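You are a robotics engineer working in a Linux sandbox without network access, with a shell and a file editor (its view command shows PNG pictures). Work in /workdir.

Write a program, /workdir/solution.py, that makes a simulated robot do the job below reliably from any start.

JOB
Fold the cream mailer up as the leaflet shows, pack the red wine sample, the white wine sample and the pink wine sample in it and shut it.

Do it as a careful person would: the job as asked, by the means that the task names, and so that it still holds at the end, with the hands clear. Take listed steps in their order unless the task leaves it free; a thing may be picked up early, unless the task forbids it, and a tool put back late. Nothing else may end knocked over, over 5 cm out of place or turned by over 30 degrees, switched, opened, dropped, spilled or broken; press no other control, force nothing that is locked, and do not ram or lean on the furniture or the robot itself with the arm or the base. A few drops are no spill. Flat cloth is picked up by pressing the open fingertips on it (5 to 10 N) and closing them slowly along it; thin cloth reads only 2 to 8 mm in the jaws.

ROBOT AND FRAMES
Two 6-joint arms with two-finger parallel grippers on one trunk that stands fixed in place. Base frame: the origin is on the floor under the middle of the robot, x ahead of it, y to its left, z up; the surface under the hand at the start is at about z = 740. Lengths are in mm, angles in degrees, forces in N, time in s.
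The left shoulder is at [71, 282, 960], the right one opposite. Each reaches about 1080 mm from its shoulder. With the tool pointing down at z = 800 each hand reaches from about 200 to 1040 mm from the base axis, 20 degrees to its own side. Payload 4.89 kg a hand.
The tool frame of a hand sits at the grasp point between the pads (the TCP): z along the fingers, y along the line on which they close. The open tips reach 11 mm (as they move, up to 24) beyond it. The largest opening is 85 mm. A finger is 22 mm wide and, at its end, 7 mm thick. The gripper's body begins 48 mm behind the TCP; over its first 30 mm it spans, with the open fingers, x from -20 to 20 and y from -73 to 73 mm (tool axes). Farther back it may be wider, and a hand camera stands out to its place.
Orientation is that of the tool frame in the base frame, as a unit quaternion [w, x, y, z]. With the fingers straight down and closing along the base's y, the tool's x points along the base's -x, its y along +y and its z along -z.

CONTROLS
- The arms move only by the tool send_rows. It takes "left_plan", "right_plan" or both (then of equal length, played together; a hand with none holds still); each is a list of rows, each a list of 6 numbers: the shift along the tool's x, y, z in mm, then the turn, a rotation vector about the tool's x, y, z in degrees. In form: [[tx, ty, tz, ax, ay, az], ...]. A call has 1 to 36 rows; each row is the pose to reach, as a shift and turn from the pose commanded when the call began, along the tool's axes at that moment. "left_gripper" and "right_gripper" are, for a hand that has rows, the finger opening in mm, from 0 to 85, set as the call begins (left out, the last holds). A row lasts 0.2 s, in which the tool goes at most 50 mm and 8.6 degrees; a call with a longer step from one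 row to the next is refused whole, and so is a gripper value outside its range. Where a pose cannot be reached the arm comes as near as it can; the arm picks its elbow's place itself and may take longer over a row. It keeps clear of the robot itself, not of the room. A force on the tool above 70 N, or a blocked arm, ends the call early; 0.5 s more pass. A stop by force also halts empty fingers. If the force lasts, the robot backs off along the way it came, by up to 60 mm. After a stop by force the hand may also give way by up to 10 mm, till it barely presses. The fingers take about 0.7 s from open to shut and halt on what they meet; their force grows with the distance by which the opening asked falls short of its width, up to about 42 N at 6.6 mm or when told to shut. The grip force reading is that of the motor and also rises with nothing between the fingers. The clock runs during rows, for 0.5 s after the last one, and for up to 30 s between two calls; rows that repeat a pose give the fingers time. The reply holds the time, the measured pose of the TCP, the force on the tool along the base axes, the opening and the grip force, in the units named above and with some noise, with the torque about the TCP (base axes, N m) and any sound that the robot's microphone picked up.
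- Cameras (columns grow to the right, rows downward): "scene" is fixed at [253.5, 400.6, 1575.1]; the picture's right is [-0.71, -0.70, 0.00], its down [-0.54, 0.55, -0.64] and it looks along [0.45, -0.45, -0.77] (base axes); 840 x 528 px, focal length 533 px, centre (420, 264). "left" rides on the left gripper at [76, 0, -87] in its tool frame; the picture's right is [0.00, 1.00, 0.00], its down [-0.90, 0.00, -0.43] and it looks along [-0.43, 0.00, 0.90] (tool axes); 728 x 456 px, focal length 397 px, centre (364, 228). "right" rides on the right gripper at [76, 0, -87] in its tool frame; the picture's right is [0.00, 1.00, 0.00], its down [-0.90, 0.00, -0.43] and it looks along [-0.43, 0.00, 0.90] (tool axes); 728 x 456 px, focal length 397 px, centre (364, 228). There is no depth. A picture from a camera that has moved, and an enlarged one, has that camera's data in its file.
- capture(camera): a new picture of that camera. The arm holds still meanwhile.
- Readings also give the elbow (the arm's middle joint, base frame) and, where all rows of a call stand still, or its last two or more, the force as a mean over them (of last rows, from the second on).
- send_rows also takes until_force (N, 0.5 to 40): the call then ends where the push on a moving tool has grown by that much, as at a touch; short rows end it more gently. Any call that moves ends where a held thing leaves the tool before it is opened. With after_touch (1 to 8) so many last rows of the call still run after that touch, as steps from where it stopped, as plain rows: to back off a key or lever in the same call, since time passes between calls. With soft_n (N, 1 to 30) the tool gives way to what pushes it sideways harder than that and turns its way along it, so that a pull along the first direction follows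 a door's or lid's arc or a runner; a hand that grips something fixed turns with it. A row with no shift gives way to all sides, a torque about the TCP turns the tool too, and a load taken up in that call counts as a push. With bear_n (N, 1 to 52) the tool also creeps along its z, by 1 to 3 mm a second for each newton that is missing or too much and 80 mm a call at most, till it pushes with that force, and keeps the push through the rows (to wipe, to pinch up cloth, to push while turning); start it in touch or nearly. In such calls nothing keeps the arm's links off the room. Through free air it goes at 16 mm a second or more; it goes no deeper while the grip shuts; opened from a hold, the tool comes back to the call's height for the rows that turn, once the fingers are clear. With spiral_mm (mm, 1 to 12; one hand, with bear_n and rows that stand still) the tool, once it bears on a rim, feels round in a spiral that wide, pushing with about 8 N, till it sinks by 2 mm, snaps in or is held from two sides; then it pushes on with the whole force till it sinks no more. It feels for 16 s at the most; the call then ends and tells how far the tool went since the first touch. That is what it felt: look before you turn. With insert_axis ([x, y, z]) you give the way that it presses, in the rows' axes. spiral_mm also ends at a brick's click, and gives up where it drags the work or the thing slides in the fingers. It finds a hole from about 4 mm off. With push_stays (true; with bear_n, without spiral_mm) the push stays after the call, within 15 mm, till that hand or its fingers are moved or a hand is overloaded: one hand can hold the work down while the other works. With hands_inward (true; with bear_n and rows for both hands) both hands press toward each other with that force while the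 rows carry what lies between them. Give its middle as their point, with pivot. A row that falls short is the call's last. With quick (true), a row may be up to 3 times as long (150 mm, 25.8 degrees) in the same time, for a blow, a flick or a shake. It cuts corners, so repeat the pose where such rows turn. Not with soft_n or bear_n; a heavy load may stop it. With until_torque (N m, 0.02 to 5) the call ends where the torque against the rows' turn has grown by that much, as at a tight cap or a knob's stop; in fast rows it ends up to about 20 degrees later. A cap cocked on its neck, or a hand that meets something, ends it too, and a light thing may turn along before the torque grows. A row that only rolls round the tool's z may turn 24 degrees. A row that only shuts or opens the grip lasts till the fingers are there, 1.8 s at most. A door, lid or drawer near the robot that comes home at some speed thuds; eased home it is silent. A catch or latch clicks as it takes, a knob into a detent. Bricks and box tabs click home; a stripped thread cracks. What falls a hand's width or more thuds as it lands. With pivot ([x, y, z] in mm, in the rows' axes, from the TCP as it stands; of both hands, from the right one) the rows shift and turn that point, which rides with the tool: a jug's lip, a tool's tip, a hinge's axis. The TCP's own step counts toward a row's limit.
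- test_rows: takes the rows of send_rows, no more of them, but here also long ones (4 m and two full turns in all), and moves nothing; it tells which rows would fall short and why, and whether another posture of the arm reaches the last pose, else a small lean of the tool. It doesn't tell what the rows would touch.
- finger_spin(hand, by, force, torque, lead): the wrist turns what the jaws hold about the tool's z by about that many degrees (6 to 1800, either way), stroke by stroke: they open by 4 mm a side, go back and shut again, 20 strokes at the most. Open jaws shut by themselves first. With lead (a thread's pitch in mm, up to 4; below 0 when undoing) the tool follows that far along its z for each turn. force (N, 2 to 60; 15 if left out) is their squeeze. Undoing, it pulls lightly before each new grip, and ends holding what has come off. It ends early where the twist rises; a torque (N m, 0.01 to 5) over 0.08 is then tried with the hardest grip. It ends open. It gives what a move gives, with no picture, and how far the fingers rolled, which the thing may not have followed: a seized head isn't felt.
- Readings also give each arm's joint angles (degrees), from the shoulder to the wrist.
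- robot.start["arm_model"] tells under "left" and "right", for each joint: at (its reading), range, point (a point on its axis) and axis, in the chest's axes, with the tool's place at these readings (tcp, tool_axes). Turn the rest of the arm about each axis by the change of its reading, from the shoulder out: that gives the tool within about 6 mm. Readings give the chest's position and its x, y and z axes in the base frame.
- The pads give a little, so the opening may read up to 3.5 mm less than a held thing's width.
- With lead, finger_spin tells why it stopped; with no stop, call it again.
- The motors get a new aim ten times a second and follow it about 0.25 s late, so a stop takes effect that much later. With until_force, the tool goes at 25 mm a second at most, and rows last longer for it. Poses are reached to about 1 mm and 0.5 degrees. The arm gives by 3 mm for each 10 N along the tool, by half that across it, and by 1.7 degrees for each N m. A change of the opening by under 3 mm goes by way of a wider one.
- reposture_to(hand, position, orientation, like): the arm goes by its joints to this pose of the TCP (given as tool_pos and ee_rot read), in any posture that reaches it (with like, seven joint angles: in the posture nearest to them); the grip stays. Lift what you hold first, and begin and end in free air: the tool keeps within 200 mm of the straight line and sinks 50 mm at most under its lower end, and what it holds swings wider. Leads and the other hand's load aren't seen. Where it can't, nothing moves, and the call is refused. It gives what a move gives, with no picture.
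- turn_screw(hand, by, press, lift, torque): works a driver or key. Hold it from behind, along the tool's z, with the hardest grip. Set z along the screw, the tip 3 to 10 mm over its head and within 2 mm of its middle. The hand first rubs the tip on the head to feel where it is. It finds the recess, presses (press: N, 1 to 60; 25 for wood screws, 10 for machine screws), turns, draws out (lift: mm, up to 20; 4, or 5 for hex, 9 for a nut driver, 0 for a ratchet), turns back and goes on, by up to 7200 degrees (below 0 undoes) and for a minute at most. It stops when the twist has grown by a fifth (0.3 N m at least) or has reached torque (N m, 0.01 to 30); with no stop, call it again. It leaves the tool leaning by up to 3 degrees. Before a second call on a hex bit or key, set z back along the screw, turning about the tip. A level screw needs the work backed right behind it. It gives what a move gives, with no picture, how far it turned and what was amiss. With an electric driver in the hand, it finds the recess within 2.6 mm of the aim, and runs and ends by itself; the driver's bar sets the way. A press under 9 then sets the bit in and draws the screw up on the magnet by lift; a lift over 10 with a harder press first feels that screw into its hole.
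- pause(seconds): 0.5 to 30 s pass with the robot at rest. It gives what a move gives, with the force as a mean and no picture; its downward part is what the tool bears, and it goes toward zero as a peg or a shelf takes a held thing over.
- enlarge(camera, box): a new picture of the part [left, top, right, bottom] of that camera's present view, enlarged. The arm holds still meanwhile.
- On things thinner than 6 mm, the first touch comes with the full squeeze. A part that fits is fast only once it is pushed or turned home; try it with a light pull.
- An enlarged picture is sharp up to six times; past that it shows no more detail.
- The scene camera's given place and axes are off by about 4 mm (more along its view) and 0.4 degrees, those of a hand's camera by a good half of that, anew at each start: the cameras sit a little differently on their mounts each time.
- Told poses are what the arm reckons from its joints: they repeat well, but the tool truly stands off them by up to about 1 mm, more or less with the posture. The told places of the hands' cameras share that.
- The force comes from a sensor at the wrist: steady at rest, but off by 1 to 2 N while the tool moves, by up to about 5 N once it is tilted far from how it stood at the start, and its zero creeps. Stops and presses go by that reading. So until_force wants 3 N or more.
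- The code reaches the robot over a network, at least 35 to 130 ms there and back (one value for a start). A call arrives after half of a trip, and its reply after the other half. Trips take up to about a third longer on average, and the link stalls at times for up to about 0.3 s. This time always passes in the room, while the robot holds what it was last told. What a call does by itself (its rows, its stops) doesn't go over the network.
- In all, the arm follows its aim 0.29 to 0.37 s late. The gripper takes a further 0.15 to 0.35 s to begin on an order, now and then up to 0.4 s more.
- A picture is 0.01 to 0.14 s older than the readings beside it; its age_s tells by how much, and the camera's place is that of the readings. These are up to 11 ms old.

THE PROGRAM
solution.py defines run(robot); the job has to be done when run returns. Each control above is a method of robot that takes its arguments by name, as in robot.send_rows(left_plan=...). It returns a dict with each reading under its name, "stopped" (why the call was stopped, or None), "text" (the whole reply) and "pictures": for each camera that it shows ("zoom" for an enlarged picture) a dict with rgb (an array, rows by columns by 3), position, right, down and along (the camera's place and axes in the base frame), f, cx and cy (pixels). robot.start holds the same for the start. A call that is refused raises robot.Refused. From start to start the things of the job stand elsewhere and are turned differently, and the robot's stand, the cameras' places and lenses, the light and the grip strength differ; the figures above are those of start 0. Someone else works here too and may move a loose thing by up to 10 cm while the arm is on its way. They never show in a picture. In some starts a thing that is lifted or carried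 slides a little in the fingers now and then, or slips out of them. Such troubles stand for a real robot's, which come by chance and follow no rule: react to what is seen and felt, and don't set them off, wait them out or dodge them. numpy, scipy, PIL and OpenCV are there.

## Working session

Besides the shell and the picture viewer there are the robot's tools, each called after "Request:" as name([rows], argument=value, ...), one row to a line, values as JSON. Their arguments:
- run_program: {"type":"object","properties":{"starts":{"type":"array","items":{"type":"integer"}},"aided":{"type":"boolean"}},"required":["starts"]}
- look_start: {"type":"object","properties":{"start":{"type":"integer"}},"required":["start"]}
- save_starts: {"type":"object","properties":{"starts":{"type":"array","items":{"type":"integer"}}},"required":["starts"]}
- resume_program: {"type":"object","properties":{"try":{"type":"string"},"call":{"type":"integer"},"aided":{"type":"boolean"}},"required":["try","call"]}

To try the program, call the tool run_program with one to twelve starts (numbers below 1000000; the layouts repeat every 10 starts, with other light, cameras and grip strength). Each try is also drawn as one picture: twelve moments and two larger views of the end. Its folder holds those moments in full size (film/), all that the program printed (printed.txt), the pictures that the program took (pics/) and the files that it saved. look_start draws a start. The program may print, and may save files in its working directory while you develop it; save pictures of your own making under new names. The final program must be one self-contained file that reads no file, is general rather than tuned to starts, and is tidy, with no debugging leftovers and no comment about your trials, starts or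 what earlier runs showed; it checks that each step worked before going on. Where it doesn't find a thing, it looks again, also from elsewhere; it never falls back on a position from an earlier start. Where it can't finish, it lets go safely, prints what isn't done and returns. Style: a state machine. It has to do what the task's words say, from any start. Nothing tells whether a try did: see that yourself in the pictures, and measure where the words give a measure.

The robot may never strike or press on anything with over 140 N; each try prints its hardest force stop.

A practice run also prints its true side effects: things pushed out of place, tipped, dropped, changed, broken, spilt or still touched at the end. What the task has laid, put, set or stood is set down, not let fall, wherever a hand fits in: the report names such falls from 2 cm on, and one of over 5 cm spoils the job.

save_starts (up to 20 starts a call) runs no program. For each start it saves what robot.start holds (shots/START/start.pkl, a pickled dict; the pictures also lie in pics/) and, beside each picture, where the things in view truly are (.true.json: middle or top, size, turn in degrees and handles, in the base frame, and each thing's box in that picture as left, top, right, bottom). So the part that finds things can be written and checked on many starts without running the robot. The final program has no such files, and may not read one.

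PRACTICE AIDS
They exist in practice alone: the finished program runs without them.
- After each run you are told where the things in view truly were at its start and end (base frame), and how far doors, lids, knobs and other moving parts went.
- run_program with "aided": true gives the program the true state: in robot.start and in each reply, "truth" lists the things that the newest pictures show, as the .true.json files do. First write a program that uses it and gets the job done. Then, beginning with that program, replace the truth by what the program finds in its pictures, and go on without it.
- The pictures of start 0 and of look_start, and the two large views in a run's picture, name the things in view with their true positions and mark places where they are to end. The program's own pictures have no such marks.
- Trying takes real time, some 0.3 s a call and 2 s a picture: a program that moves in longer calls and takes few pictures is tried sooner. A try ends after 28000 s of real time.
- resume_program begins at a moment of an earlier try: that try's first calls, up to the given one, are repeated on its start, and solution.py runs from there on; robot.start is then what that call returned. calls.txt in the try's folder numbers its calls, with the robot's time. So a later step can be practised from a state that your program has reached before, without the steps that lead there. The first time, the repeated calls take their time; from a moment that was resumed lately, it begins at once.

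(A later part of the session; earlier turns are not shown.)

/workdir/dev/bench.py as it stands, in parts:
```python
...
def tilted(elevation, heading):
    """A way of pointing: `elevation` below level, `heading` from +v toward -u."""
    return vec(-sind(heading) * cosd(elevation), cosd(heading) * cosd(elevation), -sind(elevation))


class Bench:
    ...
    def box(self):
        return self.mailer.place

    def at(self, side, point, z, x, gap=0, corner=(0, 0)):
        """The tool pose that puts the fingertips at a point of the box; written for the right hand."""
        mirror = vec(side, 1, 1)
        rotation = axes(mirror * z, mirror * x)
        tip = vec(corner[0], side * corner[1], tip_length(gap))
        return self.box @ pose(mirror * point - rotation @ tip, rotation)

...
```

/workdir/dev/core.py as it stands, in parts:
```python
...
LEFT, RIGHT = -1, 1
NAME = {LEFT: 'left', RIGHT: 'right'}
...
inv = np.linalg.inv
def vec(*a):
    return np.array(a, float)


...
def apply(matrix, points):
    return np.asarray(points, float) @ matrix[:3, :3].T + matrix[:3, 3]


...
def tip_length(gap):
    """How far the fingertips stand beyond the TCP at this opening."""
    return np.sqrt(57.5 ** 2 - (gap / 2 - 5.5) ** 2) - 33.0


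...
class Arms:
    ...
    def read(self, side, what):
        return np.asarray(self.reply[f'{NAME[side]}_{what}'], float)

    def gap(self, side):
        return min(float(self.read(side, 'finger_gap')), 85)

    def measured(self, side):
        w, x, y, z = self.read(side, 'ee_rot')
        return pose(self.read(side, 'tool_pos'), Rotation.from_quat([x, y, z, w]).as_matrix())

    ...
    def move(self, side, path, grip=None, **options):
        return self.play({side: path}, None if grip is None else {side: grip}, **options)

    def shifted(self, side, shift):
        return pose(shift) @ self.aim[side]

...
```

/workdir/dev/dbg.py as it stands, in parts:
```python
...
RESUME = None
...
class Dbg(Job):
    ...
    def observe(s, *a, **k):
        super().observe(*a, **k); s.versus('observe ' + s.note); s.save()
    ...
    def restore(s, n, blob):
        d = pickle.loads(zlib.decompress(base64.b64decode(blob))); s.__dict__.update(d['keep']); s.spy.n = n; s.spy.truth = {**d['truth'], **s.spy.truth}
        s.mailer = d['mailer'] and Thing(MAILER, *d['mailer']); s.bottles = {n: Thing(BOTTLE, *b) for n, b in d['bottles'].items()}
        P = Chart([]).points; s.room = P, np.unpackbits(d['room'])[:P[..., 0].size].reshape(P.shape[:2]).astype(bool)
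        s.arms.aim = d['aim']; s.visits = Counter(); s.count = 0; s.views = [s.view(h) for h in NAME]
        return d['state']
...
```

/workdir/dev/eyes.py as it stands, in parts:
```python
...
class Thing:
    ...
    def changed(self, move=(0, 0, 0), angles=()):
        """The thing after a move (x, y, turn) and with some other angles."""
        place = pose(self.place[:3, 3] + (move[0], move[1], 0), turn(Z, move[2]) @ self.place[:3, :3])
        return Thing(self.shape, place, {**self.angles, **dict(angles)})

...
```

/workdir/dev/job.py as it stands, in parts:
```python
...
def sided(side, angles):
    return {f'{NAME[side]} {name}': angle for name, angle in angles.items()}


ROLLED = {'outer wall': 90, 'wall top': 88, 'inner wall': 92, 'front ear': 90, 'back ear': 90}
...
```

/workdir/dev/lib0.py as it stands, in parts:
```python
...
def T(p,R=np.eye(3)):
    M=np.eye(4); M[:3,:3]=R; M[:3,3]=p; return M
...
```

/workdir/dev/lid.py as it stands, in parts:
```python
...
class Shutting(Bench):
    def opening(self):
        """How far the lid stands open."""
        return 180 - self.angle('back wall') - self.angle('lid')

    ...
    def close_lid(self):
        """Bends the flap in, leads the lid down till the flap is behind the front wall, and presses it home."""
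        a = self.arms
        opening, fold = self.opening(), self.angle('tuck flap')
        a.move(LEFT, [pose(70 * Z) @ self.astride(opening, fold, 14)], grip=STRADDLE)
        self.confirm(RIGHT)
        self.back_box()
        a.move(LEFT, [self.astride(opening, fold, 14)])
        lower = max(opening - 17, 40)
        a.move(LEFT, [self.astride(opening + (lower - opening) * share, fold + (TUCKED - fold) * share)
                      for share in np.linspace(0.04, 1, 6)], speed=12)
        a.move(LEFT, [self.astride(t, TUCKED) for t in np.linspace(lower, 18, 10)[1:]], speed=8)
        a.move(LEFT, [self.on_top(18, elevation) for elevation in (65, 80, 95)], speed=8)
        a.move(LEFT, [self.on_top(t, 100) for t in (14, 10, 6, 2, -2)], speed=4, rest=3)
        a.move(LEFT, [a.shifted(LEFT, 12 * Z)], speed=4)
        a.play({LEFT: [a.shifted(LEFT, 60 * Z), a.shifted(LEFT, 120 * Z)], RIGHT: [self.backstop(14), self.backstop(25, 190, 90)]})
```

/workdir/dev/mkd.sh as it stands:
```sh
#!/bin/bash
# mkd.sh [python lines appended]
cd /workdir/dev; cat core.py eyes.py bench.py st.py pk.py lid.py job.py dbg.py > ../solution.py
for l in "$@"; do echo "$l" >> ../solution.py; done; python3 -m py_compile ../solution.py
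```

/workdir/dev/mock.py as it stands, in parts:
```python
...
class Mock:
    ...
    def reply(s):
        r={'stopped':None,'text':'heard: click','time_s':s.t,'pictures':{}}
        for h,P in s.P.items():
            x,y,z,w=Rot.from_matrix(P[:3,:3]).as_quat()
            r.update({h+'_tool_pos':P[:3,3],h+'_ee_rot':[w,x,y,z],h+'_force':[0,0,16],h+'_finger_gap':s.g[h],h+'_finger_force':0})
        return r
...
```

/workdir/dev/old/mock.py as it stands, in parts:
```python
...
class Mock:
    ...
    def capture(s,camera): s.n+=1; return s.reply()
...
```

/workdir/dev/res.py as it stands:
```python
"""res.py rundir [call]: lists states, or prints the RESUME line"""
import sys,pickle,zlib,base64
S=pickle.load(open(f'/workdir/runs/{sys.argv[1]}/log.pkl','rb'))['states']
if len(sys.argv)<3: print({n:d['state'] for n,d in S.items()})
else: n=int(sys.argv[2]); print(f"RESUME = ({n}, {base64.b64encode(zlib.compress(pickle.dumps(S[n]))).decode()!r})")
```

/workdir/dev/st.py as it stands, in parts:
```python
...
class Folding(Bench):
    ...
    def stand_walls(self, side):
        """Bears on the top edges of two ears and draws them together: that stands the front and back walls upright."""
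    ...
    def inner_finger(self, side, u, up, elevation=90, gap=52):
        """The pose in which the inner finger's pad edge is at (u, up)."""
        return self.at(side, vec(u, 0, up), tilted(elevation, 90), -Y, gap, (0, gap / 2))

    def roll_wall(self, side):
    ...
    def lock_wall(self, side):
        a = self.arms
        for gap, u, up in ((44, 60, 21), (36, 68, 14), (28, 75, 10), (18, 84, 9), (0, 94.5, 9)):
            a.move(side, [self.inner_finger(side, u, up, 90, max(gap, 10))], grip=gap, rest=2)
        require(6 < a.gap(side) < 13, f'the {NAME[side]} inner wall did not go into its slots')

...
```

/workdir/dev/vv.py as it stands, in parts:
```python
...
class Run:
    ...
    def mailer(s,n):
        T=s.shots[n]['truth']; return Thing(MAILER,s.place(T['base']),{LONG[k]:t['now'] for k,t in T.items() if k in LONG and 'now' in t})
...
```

```bash
cd /workdir/dev; python3 res.py 036_start16; cat > x4.py <<'E'
def run(robot):
    job = Dbg(robot); a = job.arms; s = job.spy; job.restore(*RESUME)
    def st(tag, side):
        text = a.reply['text']; s.capture(camera='scene'); T = s.truth; R = job.box[:3, :3].T; n = NAME[side][0]
        print(tag, apply(inv(job.box), T['base']['centre'])[:2], *[f"{k}={T[k]['now']}" for k in ('bw', 'fw', n + 'ow', n + 'wt', n + 'iw')], apply(inv(job.box) @ a.measured(side), tip_length(10) * Z), R @ a.read(side, 'force'), a.gap(side), [l for l in text.split('\n') if 'heard' in l])
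    def seat(side):
        f = lambda h, v=20, e=50: job.at(side, vec(99.5, v, h), tilted(e, 0), -Y, 10)
        st('locked', side)
        a.move(side, [a.aim[side]], grip=10.5, rest=3); st('loose', side)
        a.move(side, [f(20, 8, 70), f(36)], speed=8, rest=1); st('leaned', side)
        touched = a.move(side, [f(10.5)], until_force=7); st(f'touch {touched}', side)
        for k in range(4):
            a.move(side, [a.shifted(side, -1.5 * Z)], rest=2); st('deeper', side)
            if a.read(side, 'force')[2] > 25: break
        s.capture(camera=NAME[-side])
        a.move(side, [a.shifted(side, 9 * Z)], speed=3, rest=2); st('eased', side)
        a.move(side, [a.aim[side]], grip=0); st('pinched', side)
    job.stand_walls(RIGHT); job.roll_wall(LEFT); job.lock_wall(LEFT); seat(LEFT)
    a.move(RIGHT, [a.shifted(RIGHT, 80 * Z), job.at(RIGHT, vec(190, -10, 190), -Z, X - Y)])
    job.mailer = job.mailer.changed(angles={**sided(LEFT, ROLLED), 'front wall': 83, 'back wall': 83})
    job.observe(sides=[RIGHT])
    job.roll_wall(RIGHT); job.lock_wall(RIGHT); seat(RIGHT)
E
N=$(python3 res.py 036_start16 | grep -oP "\d+(?=: 'roll_inner_walls')"); echo $N; ./mkd.sh "$(python3 res.py 036_start16 $N)" "$(cat x4.py)"; grep -n "def gripper" -A22 model.py
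```

```text
{0: 'survey', 9: 'place_blank', 35: 'raise_back_wall', 54: 'raise_front_wall', 67: 'fold_ears', 99: 'raise_outer_walls', 125: 'roll_inner_walls', 156: 'seat_tabs', 166: 'seat_tabs', 177: 'seat_tabs', 188: 'seat_tabs', 199: 'seat_tabs', 210: 'seat_tabs'}
125
32:def gripper(g):
33-    y=g/2; t=tipz(g); parts=[]
34-    al=np.arcsin(37/57.5)-np.arcsin((y-5.5)/57.5)
35-    drv=(30.6+31.5*np.cos(al)+3.76*np.sin(al),-83.5+31.5*np.sin(al)-3.76*np.cos(al))
36-    side=[boxv(-11,11,y,y+7,t-37.5,t),prism(8,[(y+7,t-5),(y+12,t-7),(y+14.5,t-37),(y+7,t-37)]),
37-          bar(13.5,(y+7.7,t-44.5),(y+25.7,t-51),6.5),bar(13.5,(y+25.7,t-51),drv,6),bar(19.5,(y+7.7,t-44.5),(13.2,-77.5),6),bar(12,drv,(30.6,-83.5),7)]
38-    for s in side: parts+=[s,s*[1,-1,1]]
39-    k=np.radians(np.arange(0,360,30))
40-    parts.append(boxv(-30,30,-42,42,-95,-70))
41-    parts.append(np.array([[38*np.cos(a),38*np.sin(a),z] for a in k for z in(-142,-90)]))
42-    Rc=frame([-.43,0,.9],[.9,0,.43])
43-    parts.append(boxv(-15,15,-22,22,-28,0)@Rc.T+[76,0,-87])
44-    parts.append(bar(6,(0,0),(0,0),6)+[0,0,0]) ; parts[-1]=np.array([[x,yy,z] for x,z in((36,-135),(36,-123),(82,-108),(82,-120)) for yy in(-6,6)],float)
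45-    parts.append(boxv(-60,-36,-18,18,-122,-80))
46-    return parts
47-def sample(v,step=2.5):
48-    H=ConvexHull(v); out=[]
49-    for tri in v[H.simplices]:
50-        n=int(max(np.linalg.norm(tri-np.roll(tri,1,0),axis=1))/step)+1
51-        i,j=np.mgrid[0:n+1,0:n+1]; m=i+j<=n
52-        out.append(tri[0]+np.outer(i[m]/n,tri[1]-tri[0])+np.outer(j[m]/n,tri[2]-tri[0]))
53-    P=np.vstack(out); return P[np.unique(np.round(P/step*1.5),axis=0,return_index=True)[1]]
54-_c={}
```

```bash
cd /workdir/dev; sed -i 's/v=20, e=50/v=35, e=48/; s/f(20, 8, 70), f(36)/f(20, 15, 70), f(38)/' x4.py; ./mkd.sh "$(python3 res.py 036_start16 125)" "$(cat x4.py)"
```

```text
(no output)
```

Request:
resume_program(try="036_start16", call=125, aided=true)

```text
start 16: the program ran to its end; ended at 344 s after 72 calls; force stops 0; side effects: club box right side is still touched; club box right inner is still touched; club box left side is still touched; club box left roll is still touched; club box left inner is still touched; picture: runs/037_start16/film.png
truly, at the start (base frame, mm): cream mailer middle [754.0, 69.0, 741.0], turned -52.0 degrees; red wine sample middle [709.0, 401.0, 748.0], turned -114.0 degrees; cream mailer inside top [757.0, 72.0, 743.0], turned -52.0 degrees; white wine sample middle [888.0, 410.0, 748.0], turned -69.0 degrees; pink wine sample middle [749.0, -397.0, 748.0], turned 177.0 degrees; cream mailer left inner wall middle [626.0, 232.0, 741.0], turned to 0.0 degrees (shut 90.0, open 0.0); cream mailer left wall top middle [647.0, 204.0, 741.0], turned to -0.0 degrees (shut 90.0, open 0.0); cream mailer left front ear middle [605.0, 113.0, 741.0], turned to -0.0 degrees (shut 90.0, open 0.0); cream mailer left outer wall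 middle [670.0, 176.0, 741.0], turned to -0.0 degrees (shut 90.0, open 0.0); cream mailer front wall middle [683.0, 13.0, 741.0], turned to 0.0 degrees (shut 90.0, open 0.0); cream mailer right front ear middle [761.0, -85.0, 741.0], turned to -0.0 degrees (shut 90.0, open 0.0); cream mailer left back ear middle [746.0, 224.0, 741.0], turned to 0.0 degrees (shut 90.0, open 0.0); cream mailer right outer wall middle [838.0, -38.0, 741.0], turned to -0.0 degrees (shut 90.0, open 0.0); cream mailer right wall top middle [860.0, -66.0, 741.0], turned to 0.0 degrees (shut 90.0, open 0.0); cream mailer right inner wall middle [882.0, -94.0, 741.0], turned to 0.0 degrees (shut 90.0, open 0.0); cream mailer left lid wing middle [824.0, 272.0, 741.0], turned to 0.0 degrees (shut 90.0, open 0.0)
truly, at the end (base frame, mm): cream mailer middle [662.0, 21.0, 743.0], turned -91.0 degrees; red wine sample middle [709.0, 401.0, 748.0], turned -114.0 degrees; cream mailer inside top [666.0, 21.0, 745.0], turned -91.0 degrees; white wine sample middle [888.0, 410.0, 748.0], turned -69.0 degrees; pink wine sample middle [749.0, -397.0, 748.0], turned 177.0 degrees; cream mailer left outer wall middle [663.0, 125.0, 775.0], turned to 90.0 degrees (shut 90.0, open 0.0); cream mailer right back ear middle [697.0, -79.0, 777.0], turned to 89.5 degrees (shut 90.0, open 0.0); cream mailer right inner wall middle [661.0, -75.0, 777.0], turned to 99.9 degrees (shut 90.0, open 0.0); cream mailer right outer wall middle [661.0, -82.0, 776.0], turned to 89.7 degrees (shut 90.0, open 0.0); cream mailer left wall top middle [663.0, 122.0, 809.0], turned to 70.7 degrees (shut 90.0, open 0.0); cream mailer right wall top middle [661.0, -79.0, 809.0], turned to 80.5 degrees (shut 90.0, open 0.0);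 cream mailer left front ear middle [627.0, 122.0, 776.0], turned to 89.6 degrees (shut 90.0, open 0.0); cream mailer right front ear middle [625.0, -78.0, 777.0], turned to 89.5 degrees (shut 90.0, open 0.0); cream mailer right lid wing middle [734.0, -95.0, 865.0], turned to -0.4 degrees (shut 90.0, open 0.0); cream mailer back wall middle [724.0, 21.0, 776.0], turned to 83.3 degrees (shut 90.0, open 0.0); cream mailer left lid wing middle [736.0, 137.0, 864.0], turned to 0.1 degrees (shut 90.0, open 0.0)
truly, parts that move: cream mailer left inner wall turns from 90 (shut) to 0 (open) degrees: 0 at the start, 0 to 111.6 on the way, 109.3 at the end; cream mailer left wall top turns from 90 (shut) to 0 (open) degrees: -0 at the start, -0 to 82.4 on the way, 70.7 at the end; cream mailer left front ear turns from 90 (shut) to 0 (open) degrees: -0 at the start, -3.5 to 160.1 on the way, 89.6 at the end; cream mailer left outer wall turns from 90 (shut) to 0 (open) degrees: -0 at the start, -0 to 93.9 on the way, 90 at the end; cream mailer front wall turns from 90 (shut) to 0 (open) degrees: 0 at the start, 0 to 136.5 on the way, 85.9 at the end; cream mailer right front ear turns from 90 (shut) to 0 (open) degrees: -0 at the start, -3.5 to 159.7 on the way, 89.5 at the end; cream mailer left back ear turns from 90 (shut) to 0 (open) degrees: 0 at the start, -0.2 to 156.6 on the way, 89.6 at the end; cream mailer right outer wall turns from 90 (shut) to 0 (open) degrees: -0 at the start, -0 to 91.8 on the way, 89.7 at the end
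locked [1.4 0.1] bw=87.2 fw=92.0 low=90.0 lwt=69.2 liw=110.9 [-98.7  -0.1  10.6] [ 2.4 -1.1  3.5] 9.2 []
loose [ 1.4 -0.9] bw=87.2 fw=92.0 low=89.9 lwt=69.3 liw=109.2 [-98.2  -0.4  10.6] [ 2.1 -0.3 -0.4] 10.8 []
leaned [-2.7 14. ] bw=87.2 fw=92.0 low=90.0 lwt=68.4 liw=111.6 [-99.5  34.6  38.5] [ 0.1 -3.4 -0.5] 12.1 []
touch True [ 0.3 14.1] bw=87.2 fw=92.0 low=90.3 lwt=68.5 liw=111.5 [-99.3  34.2  23. ] [-1.3 -3.5  1.9] 11.7 []
deeper [ 0.3 13.1] bw=87.2 fw=92.0 low=90.4 lwt=68.8 liw=111.2 [-99.  34.  23.] [-0.4 -3.3  3.9] 11.7 []
deeper [ 0.3 13.1] bw=87.2 fw=92.0 low=90.4 lwt=69.3 liw=110.7 [-98.9  34.   22.9] [-0.6 -5.1  8.7] 11.2 []
deeper [ 0.3 13.1] bw=87.2 fw=92.0 low=90.4 lwt=70.3 liw=109.7 [-98.9  34.   22.8] [-0.8 -5.5 10.5] 11.7 []
deeper [ 0.3 13.1] bw=87.2 fw=92.0 low=90.4 lwt=71.6 liw=108.5 [-98.9  34.   22.5] [-0.7 -5.6 12.6] 11.7 []
eased [-0.7 13.1] bw=87.2 fw=92.0 low=90.3 lwt=72.0 liw=108.1 [-99.2  33.4  25.6] [ 0.9 -3.1 -1.2] 11.2 []
pinched [-0.7 14.1] bw=87.2 fw=92.0 low=90.1 lwt=72.0 liw=108.2 [-99.2  33.7  25.7] [ 0.2 -4.9 -1. ] 10.8 []
locked [ 0.  -3.8] bw=84.2 fw=85.9 row=90.2 rwt=70.4 riw=109.6 [100.4   0.1  10.6] [ 3.4 -0.6  7.3] 9.7 []
loose [ 1.  -3.7] bw=84.2 fw=85.9 row=89.7 rwt=74.6 riw=104.6 [100.7  -0.1  10.8] [ 0.4  0.5 -0.1] 10.3 []
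leaned [ 1.  -1.7] bw=84.2 fw=85.9 row=89.7 rwt=77.1 riw=102.1 [99.9 34.6 36.9] [ 2.8 -1.9 -0.6] 10.8 []
touch True [ 1.  -2.7] bw=84.2 fw=85.9 row=89.6 rwt=80.4 riw=98.9 [99.9 34.1 22.3] [ 2.1 -1.   1.6] 10.8 ['heard: click, click']
deeper [ 1.  -2.7] bw=84.2 fw=85.9 row=89.6 rwt=80.4 riw=98.9 [99.8 34.1 22.5] [ 1.9 -0.9  3. ] 10.8 []
deeper [ 1.  -2.7] bw=84.2 fw=85.9 row=89.6 rwt=80.4 riw=98.9 [99.9 34.1 22. ] [ 2.2 -1.   6.4] 10.8 []
deeper [ 1.  -2.7] bw=84.2 fw=85.9 row=89.7 rwt=80.4 riw=98.9 [99.8 34.  21.8] [ 1.9 -0.7  9.5] 10.8 []
deeper [ 1.  -2.7] bw=84.2 fw=85.9 row=89.7 rwt=80.4 riw=98.8 [99.6 34.1 21.9] [ 2.7 -0.8 11.1] 10.8 []
eased [ 1.  -2.7] bw=83.3 fw=85.9 row=89.6 rwt=80.4 riw=98.8 [99.6 34.9 25.7] [ 1.8 -1.  -0.9] 10.8 []
pinched [ 1.  -2.7] bw=83.3 fw=85.9 row=89.7 rwt=80.5 riw=99.9 [100.   34.8  25.6] [ 3.4 -1.3 -0.4] 9.7 []
```

```bash
cd /workdir/dev; cat > x4.py <<'E'
def run(robot):
    job = Dbg(robot); a = job.arms; s = job.spy; job.restore(*RESUME)
    def st(tag, side):
        text = a.reply['text']; s.capture(camera='scene'); T = s.truth; R = job.box[:3, :3].T; n = NAME[side][0]
        print(tag, apply(inv(job.box), T['base']['centre']), *[f"{k}={T[k]['now']}" for k in ('bw', 'fw', n + 'ow', n + 'wt', n + 'iw')], apply(inv(job.box) @ a.measured(side), tip_length(10) * Z), R @ a.read(side, 'force'), a.gap(side), a.read(side, 'finger_force'), [l for l in text.split('\n') if 'heard' in l])
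    def lock(side):
        for gap, u, up in ((44, 60, 27), (36, 68, 27), (28, 75, 27), (18, 84, 27), (8, 94.5, 27)):
            a.move(side, [job.inner_finger(side, u, up, 90, max(gap, 10))], grip=gap, rest=2)
        st('locked', side)
        for h in (21, 15, 9, 4):
            a.move(side, [job.inner_finger(side, 94.5, h, 90, 10)], speed=2, rest=2); st(h, side)
        a.move(side, [job.inner_finger(side, 94.5, 9, 90, 10)], speed=2, rest=2); st('eased', side)
        a.move(side, [a.aim[side]], grip=0); st('pinched', side)
    job.stand_walls(RIGHT); job.roll_wall(LEFT); lock(LEFT)
    a.move(RIGHT, [a.shifted(RIGHT, 80 * Z), job.at(RIGHT, vec(190, -10, 190), -Z, X - Y)])
    job.mailer = job.mailer.changed(angles={**sided(LEFT, ROLLED), 'front wall': 83, 'back wall': 83})
    job.observe(sides=[RIGHT])
    job.roll_wall(RIGHT); lock(RIGHT)
E
./mkd.sh "$(python3 res.py 036_start16 125)" "$(cat x4.py)"
```

```text
(no output)
```

Request:
resume_program(try="036_start16", call=125, aided=true)

```text
start 16: the program ran to its end; ended at 331 s after 57 calls; force stops 0; side effects: club box right side is still touched; club box right inner is still touched; club box left side is still touched; club box left inner is still touched; picture: runs/038_start16/film.png
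truly, at the start (base frame, mm): cream mailer middle [754.0, 69.0, 741.0], turned -52.0 degrees; red wine sample middle [709.0, 401.0, 748.0], turned -114.0 degrees; cream mailer inside top [757.0, 72.0, 743.0], turned -52.0 degrees; white wine sample middle [888.0, 410.0, 748.0], turned -69.0 degrees; pink wine sample middle [749.0, -397.0, 748.0], turned 177.0 degrees; cream mailer left inner wall middle [626.0, 232.0, 741.0], turned to 0.0 degrees (shut 90.0, open 0.0); cream mailer left wall top middle [647.0, 204.0, 741.0], turned to -0.0 degrees (shut 90.0, open 0.0); cream mailer left front ear middle [605.0, 113.0, 741.0], turned to -0.0 degrees (shut 90.0, open 0.0); cream mailer left outer wall middle [670.0, 176.0, 741.0], turned to -0.0 degrees (shut 90.0, open 0.0); cream mailer front wall middle [683.0, 13.0, 741.0], turned to 0.0 degrees (shut 90.0, open 0.0); cream mailer right front ear middle [761.0, -85.0, 741.0], turned to -0.0 degrees (shut 90.0, open 0.0); cream mailer left back ear middle [746.0, 224.0, 741.0], turned to 0.0 degrees (shut 90.0, open 0.0); cream mailer right outer wall middle [838.0, -38.0, 741.0], turned to -0.0 degrees (shut 90.0, open 0.0); cream mailer right wall top middle [860.0, -66.0, 741.0], turned to 0.0 degrees (shut 90.0, open 0.0); cream mailer right inner wall middle [882.0, -94.0, 741.0], turned to 0.0 degrees (shut 90.0, open 0.0); cream mailer left lid wing middle [824.0, 272.0, 741.0], turned to 0.0 degrees (shut 90.0, open 0.0)
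truly, at the end (base frame, mm): cream mailer middle [639.0, 22.0, 742.0], turned -91.0 degrees; red wine sample middle [709.0, 401.0, 748.0], turned -114.0 degrees; cream mailer inside top [643.0, 22.0, 744.0], turned -91.0 degrees; white wine sample middle [888.0, 410.0, 748.0], turned -69.0 degrees; pink wine sample middle [749.0, -397.0, 748.0], turned 177.0 degrees; cream mailer left inner wall middle [641.0, 119.0, 776.0], turned to 106.2 degrees (shut 90.0, open 0.0); cream mailer right outer wall middle [638.0, -81.0, 775.0], turned to 90.3 degrees (shut 90.0, open 0.0); cream mailer right inner wall middle [638.0, -74.0, 777.0], turned to 103.5 degrees (shut 90.0, open 0.0); cream mailer left outer wall middle [641.0, 126.0, 774.0], turned to 90.4 degrees (shut 90.0, open 0.0); cream mailer left wall top middle [641.0, 122.0, 807.0], turned to 74.0 degrees (shut 90.0, open 0.0); cream mailer right back ear middle [674.0, -78.0, 777.0], turned to 89.9 degrees (shut 90.0, open 0.0); cream mailer left back ear middle [677.0, 122.0, 775.0], turned to 90.0 degrees (shut 90.0, open 0.0); cream mailer right wall top middle [638.0, -77.0, 808.0], turned to 76.8 degrees (shut 90.0, open 0.0); cream mailer left front ear middle [604.0, 123.0, 775.0], turned to 90.0 degrees (shut 90.0, open 0.0); cream mailer right front ear middle [602.0, -77.0, 777.0], turned to 89.9 degrees (shut 90.0, open 0.0); cream mailer left lid wing middle [715.0, 138.0, 863.0], turned to 0.1 degrees (shut 90.0, open 0.0)
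truly, parts that move: cream mailer left inner wall turns from 90 (shut) to 0 (open) degrees: 0 at the start, 0 to 109.8 on the way, 106.2 at the end; cream mailer left wall top turns from 90 (shut) to 0 (open) degrees: -0 at the start, -0 to 99.2 on the way, 74 at the end; cream mailer left front ear turns from 90 (shut) to 0 (open) degrees: -0 at the start, -0 to 90 on the way, 90 at the end; cream mailer left outer wall turns from 90 (shut) to 0 (open) degrees: -0 at the start, -0 to 90.4 on the way, 90.4 at the end; cream mailer front wall turns from 90 (shut) to 0 (open) degrees: 0 at the start, 0 to 91 on the way, 83.6 at the end; cream mailer right front ear turns from 90 (shut) to 0 (open) degrees: -0 at the start, -0 to 90.2 on the way, 89.9 at the end; cream mailer left back ear turns from 90 (shut) to 0 (open) degrees: 0 at the start, 0 to 90 on the way, 90 at the end; cream mailer right outer wall turns from 90 (shut) to 0 (open) degrees: -0 at the start, -0 to 90.4 on the way, 90.3 at the end
locked [-2.6  0.   2. ] bw=86.8 fw=90.6 low=89.1 lwt=93.0 liw=70.1 [-97.4  -0.9  27.4] [5.  0.5 0.9] 20.9 20.8 []
21 [-2.6  0.   1. ] bw=86.8 fw=90.6 low=89.1 lwt=92.5 liw=70.8 [-97.7  -0.9  27.4] [ 2.1 -5.2 17.1] 20.9 20.5 []
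15 [-2.6  0.   1. ] bw=86.8 fw=90.6 low=89.1 lwt=92.1 liw=71.4 [-97.7  -0.7  27.3] [ 0.9 -7.8 29.5] 20.9 20.5 []
9 [-2.6  0.   1. ] bw=86.8 fw=90.6 low=89.1 lwt=91.6 liw=72.0 [-97.3   0.4  23.6] [ 2.5 -6.  32.4] 21.6 21.8 []
4 [-2.6  0.   1. ] bw=86.8 fw=90.6 low=89.1 lwt=90.9 liw=73.0 [-96.8   1.3  20.1] [ 2.6 -5.2 35.8] 22.4 23.6 []
eased [-2.6  0.   1. ] bw=86.8 fw=90.6 low=89.1 lwt=89.6 liw=74.9 [-96.9   1.4  20.1] [ 5.2 -1.8 22.4] 22.0 23.4 []
pinched [-2.6  0.   1. ] bw=86.8 fw=90.6 low=89.1 lwt=89.2 liw=75.5 [-97.    1.5  20.1] [ 4.7 -2.8 23.7] 22.0 23.1 []
locked [ 3.  -1.4  1. ] bw=84.2 fw=83.6 row=89.2 rwt=80.6 riw=87.6 [99.7  0.6 27.4] [1.3 0.  2.3] 17.6 17.8 []
21 [ 3.  -1.4  1. ] bw=84.2 fw=83.6 row=89.5 rwt=79.6 riw=88.8 [99.6  0.6 27.4] [ 2.5 -3.6 15.5] 17.6 17.5 []
15 [ 3.  -1.4  1. ] bw=84.2 fw=83.6 row=89.7 rwt=78.7 riw=89.9 [99.6  1.4 25.1] [ 2.9 -4.5 23.9] 18.0 18.1 []
9 [ 3.  -1.4  1. ] bw=84.2 fw=83.6 row=90.1 rwt=72.4 riw=99.9 [100.    2.1  16.6] [ 5.7 -0.  18.4] 16.5 14.4 []
4 [ 3.  -1.4  1. ] bw=84.2 fw=83.6 row=90.3 rwt=76.9 riw=103.3 [103.1   1.6   6.3] [10.7  0.3  9. ] 9.7 15.6 []
eased [ 3.1 -2.4  2. ] bw=84.2 fw=83.6 row=90.3 rwt=76.8 riw=103.5 [102.7   0.6   7.4] [10.   1.3 -0.8] 9.7 15.3 []
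pinched [ 3.1 -2.4  2. ] bw=84.2 fw=83.6 row=90.3 rwt=76.8 riw=103.5 [102.6   0.5   7.4] [10.   0.9 -1.1] 9.2 15.7 []
```

```bash
cd /workdir; ls; ls dev; wc -l dev/*.py; cat dev/core.py
```

```text
__pycache__
dev
pics
runs
shots
solution.py
start0
bench.py
core.py
dbg.py
e1.py
e2.py
e3.py
eb.py
ed.py
ev.py
eyes.py
job.py
job_old.py
last.sh
lib0.py
lid.py
mk.sh
mkd.sh
mock.py
mocklog.pkl
model.py
mont.py
old
ov.py
pk.py
pk_old.py
rect.py
res.py
sm.py
st.py
t.py
tr.py
v1.py
v2.py
vv.py
x1.py
x2.py
x3.py
x4.py
   109 dev/bench.py
   174 dev/core.py
   110 dev/dbg.py
    22 dev/e1.py
    19 dev/e2.py
    23 dev/e3.py
    19 dev/eb.py
     6 dev/ed.py
    12 dev/ev.py
   323 dev/eyes.py
   229 dev/job.py
   207 dev/job_old.py
    75 dev/lib0.py
   102 dev/lid.py
   101 dev/mock.py
   152 dev/model.py
    11 dev/mont.py
    25 dev/ov.py
   166 dev/pk.py
   232 dev/pk_old.py
    27 dev/rect.py
     5 dev/res.py
    20 dev/sm.py
   263 dev/st.py
    18 dev/t.py
    11 dev/tr.py
    31 dev/v1.py
    12 dev/v2.py
    34 dev/vv.py
    17 dev/x1.py
    21 dev/x2.py
    12 dev/x3.py
    18 dev/x4.py
  2606 total
import re
from collections import Counter

import cv2
import numpy as np
from scipy import ndimage
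from scipy.optimize import least_squares
from scipy.spatial import KDTree
from scipy.spatial.transform import Rotation

X, Y, Z = np.eye(3)
LEFT, RIGHT = -1, 1
NAME = {LEFT: 'left', RIGHT: 'right'}
TABLE = 740.0
inv = np.linalg.inv


def vec(*a):
    return np.array(a, float)


def unit(v):
    v = np.asarray(v, float)
    return v / np.linalg.norm(v)


def sind(a):
    return np.sin(np.radians(a))


def cosd(a):
    return np.cos(np.radians(a))


def turn(axis, degrees):
    return Rotation.from_rotvec(unit(axis) * np.radians(degrees)).as_matrix()


def pose(position, rotation=np.eye(3)):
    matrix = np.eye(4)
    matrix[:3, :3], matrix[:3, 3] = rotation, position
    return matrix


def apply(matrix, points):
    return np.asarray(points, float) @ matrix[:3, :3].T + matrix[:3, 3]


def axes(z, x):
    """Tool axes with the fingers along z and the camera as nearly toward x as can be."""
    z = unit(z)
    x = unit(np.asarray(x, float) - z * np.dot(x, z))
    return np.c_[x, np.cross(z, x), z]


def tip_length(gap):
    """How far the fingertips stand beyond the TCP at this opening."""
    return np.sqrt(57.5 ** 2 - (gap / 2 - 5.5) ** 2) - 33.0


def blend(a, b, share, tip=vec(0, 0, 20)):
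    """A pose between a and b, such that the point `tip` keeps to a straight line."""
    step = Rotation.from_matrix(a[:3, :3].T @ b[:3, :3]).as_rotvec() * share
    rotation = a[:3, :3] @ Rotation.from_rotvec(step).as_matrix()
    return pose(apply(a, tip) * (1 - share) + apply(b, tip) * share - rotation @ tip, rotation)


def apart(a, b):
    """Distance (mm) and angle (degrees) between two poses."""
    return (np.linalg.norm(a[:3, 3] - b[:3, 3]),
            np.degrees(Rotation.from_matrix(a[:3, :3].T @ b[:3, :3]).magnitude()))


def heading_of(matrix):
    return np.degrees(np.arctan2(matrix[1, 0], matrix[0, 0]))


class Setback(Exception):
    """A step did not come out as it should."""


def require(condition, trouble):
    if not condition:
        raise Setback(trouble)


# ---------------------------------------------------------------- the arms

class Arms:
    """Plays lists of tool poses (base frame) on one or both arms."""

    def __init__(self, robot):
        self.robot = robot
        self.reply = robot.start
        self.carrying = None
        self.pressing = set()
        self.aim = {side: self.measured(side) for side in NAME}

    def read(self, side, what):
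        return np.asarray(self.reply[f'{NAME[side]}_{what}'], float)

    def gap(self, side):
        return min(float(self.read(side, 'finger_gap')), 85)

    def measured(self, side):
        w, x, y, z = self.read(side, 'ee_rot')
        return pose(self.read(side, 'tool_pos'), Rotation.from_quat([x, y, z, w]).as_matrix())

    def steps(self, paths, speed):
        """Cuts the paths into rows of at most `speed` mm; waypoints are passed together."""
        now = {side: self.aim[side] for side in paths}
        rows = {side: [] for side in paths}
        for i in range(max(map(len, paths.values()))):
            goal = {side: path[min(i, len(path) - 1)] for side, path in paths.items()}
            gaps = np.array([apart(now[side], goal[side]) for side in paths])
            count = max(1, int(np.ceil((gaps / (speed, 8.0)).max() - 1e-6)))
            for side in paths:
                rows[side] += [blend(now[side], goal[side], (k + 1) / count) for k in range(count)]
            now = goal
        return rows

    def plan(self, side, poses):
        moves = [inv(self.aim[side]) @ p for p in poses]
        return {NAME[side] + '_plan': [np.r_[m[:3, 3], Rotation.from_matrix(m[:3, :3]).as_rotvec(degrees=True)].tolist()
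                                       for m in moves]}

    def reaches(self, side, path):
        return 'every row is in reach' in self.robot.test_rows(**self.plan(side, path))['text']

    def send(self, **call):
        self.reply = self.robot.send_rows(**call)

    def play(self, paths, grips=None, speed=42, rest=0, **options):
        """Runs the paths, and stands still for `rest` rows. Tells whether a touch that was asked for ended them."""
        rows = {side: r + r[-1:] * rest for side, r in self.steps(paths, speed).items()}
        while any(rows.values()):
            call = {NAME[side] + '_gripper': float(gap) for side, gap in (grips or {}).items()}
            for side in rows:
                call.update(self.plan(side, rows[side][:36]))
            self.send(**call, **options)
            grips, stop, text = None, self.reply['stopped'] or '', self.reply['text']
            meant = {side: rows.get(side, [self.aim[side]]) for side in NAME if side in rows or side not in self.pressing}
            for side in meant if stop else rows:
                exact = not stop and 'out of reach' not in text and 'bear_n' not in options
                self.aim[side] = meant[side][:36][-1] if exact else self.measured(side)
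            if 'left the tool' in stop and not self.carrying:
                # Fingers that spring back from a press read as a lost hold: go on from there.
                row = int(re.search(r'in row (\d+)', text).group(1))
                rows = self.steps({side: r[min(row, len(r) - 1):] for side, r in meant.items()}, speed)
            elif 'as was asked' in stop:
                return True
            else:
                require(not stop, f'a move was stopped: {stop}')
                require('out of reach' not in text, 'a pose was out of reach')
                rows = {side: r[36:] for side, r in rows.items()}
        return False

    def move(self, side, path, grip=None, **options):
        return self.play({side: path}, None if grip is None else {side: grip}, **options)

    def shifted(self, side, shift):
        return pose(shift) @ self.aim[side]

    def press(self, side, force):
        """Bears straight down with this force, and keeps it up till the hand is moved again."""
        down = (self.aim[side][:3, :3].T @ -Z).tolist()
        self.pressing.add(side)
        self.move(side, [self.aim[side]] * 8, bear_n=force, insert_axis=down, push_stays=True)

    def unpress(self, side, lift=20):
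        """Lifts a pressing hand clear. Its commanded pose lay deeper than the measured one, so that is read anew."""
        self.pressing.discard(side)
        self.move(side, [self.shifted(side, lift * Z)], speed=10)
        self.aim[side] = self.measured(side)
```

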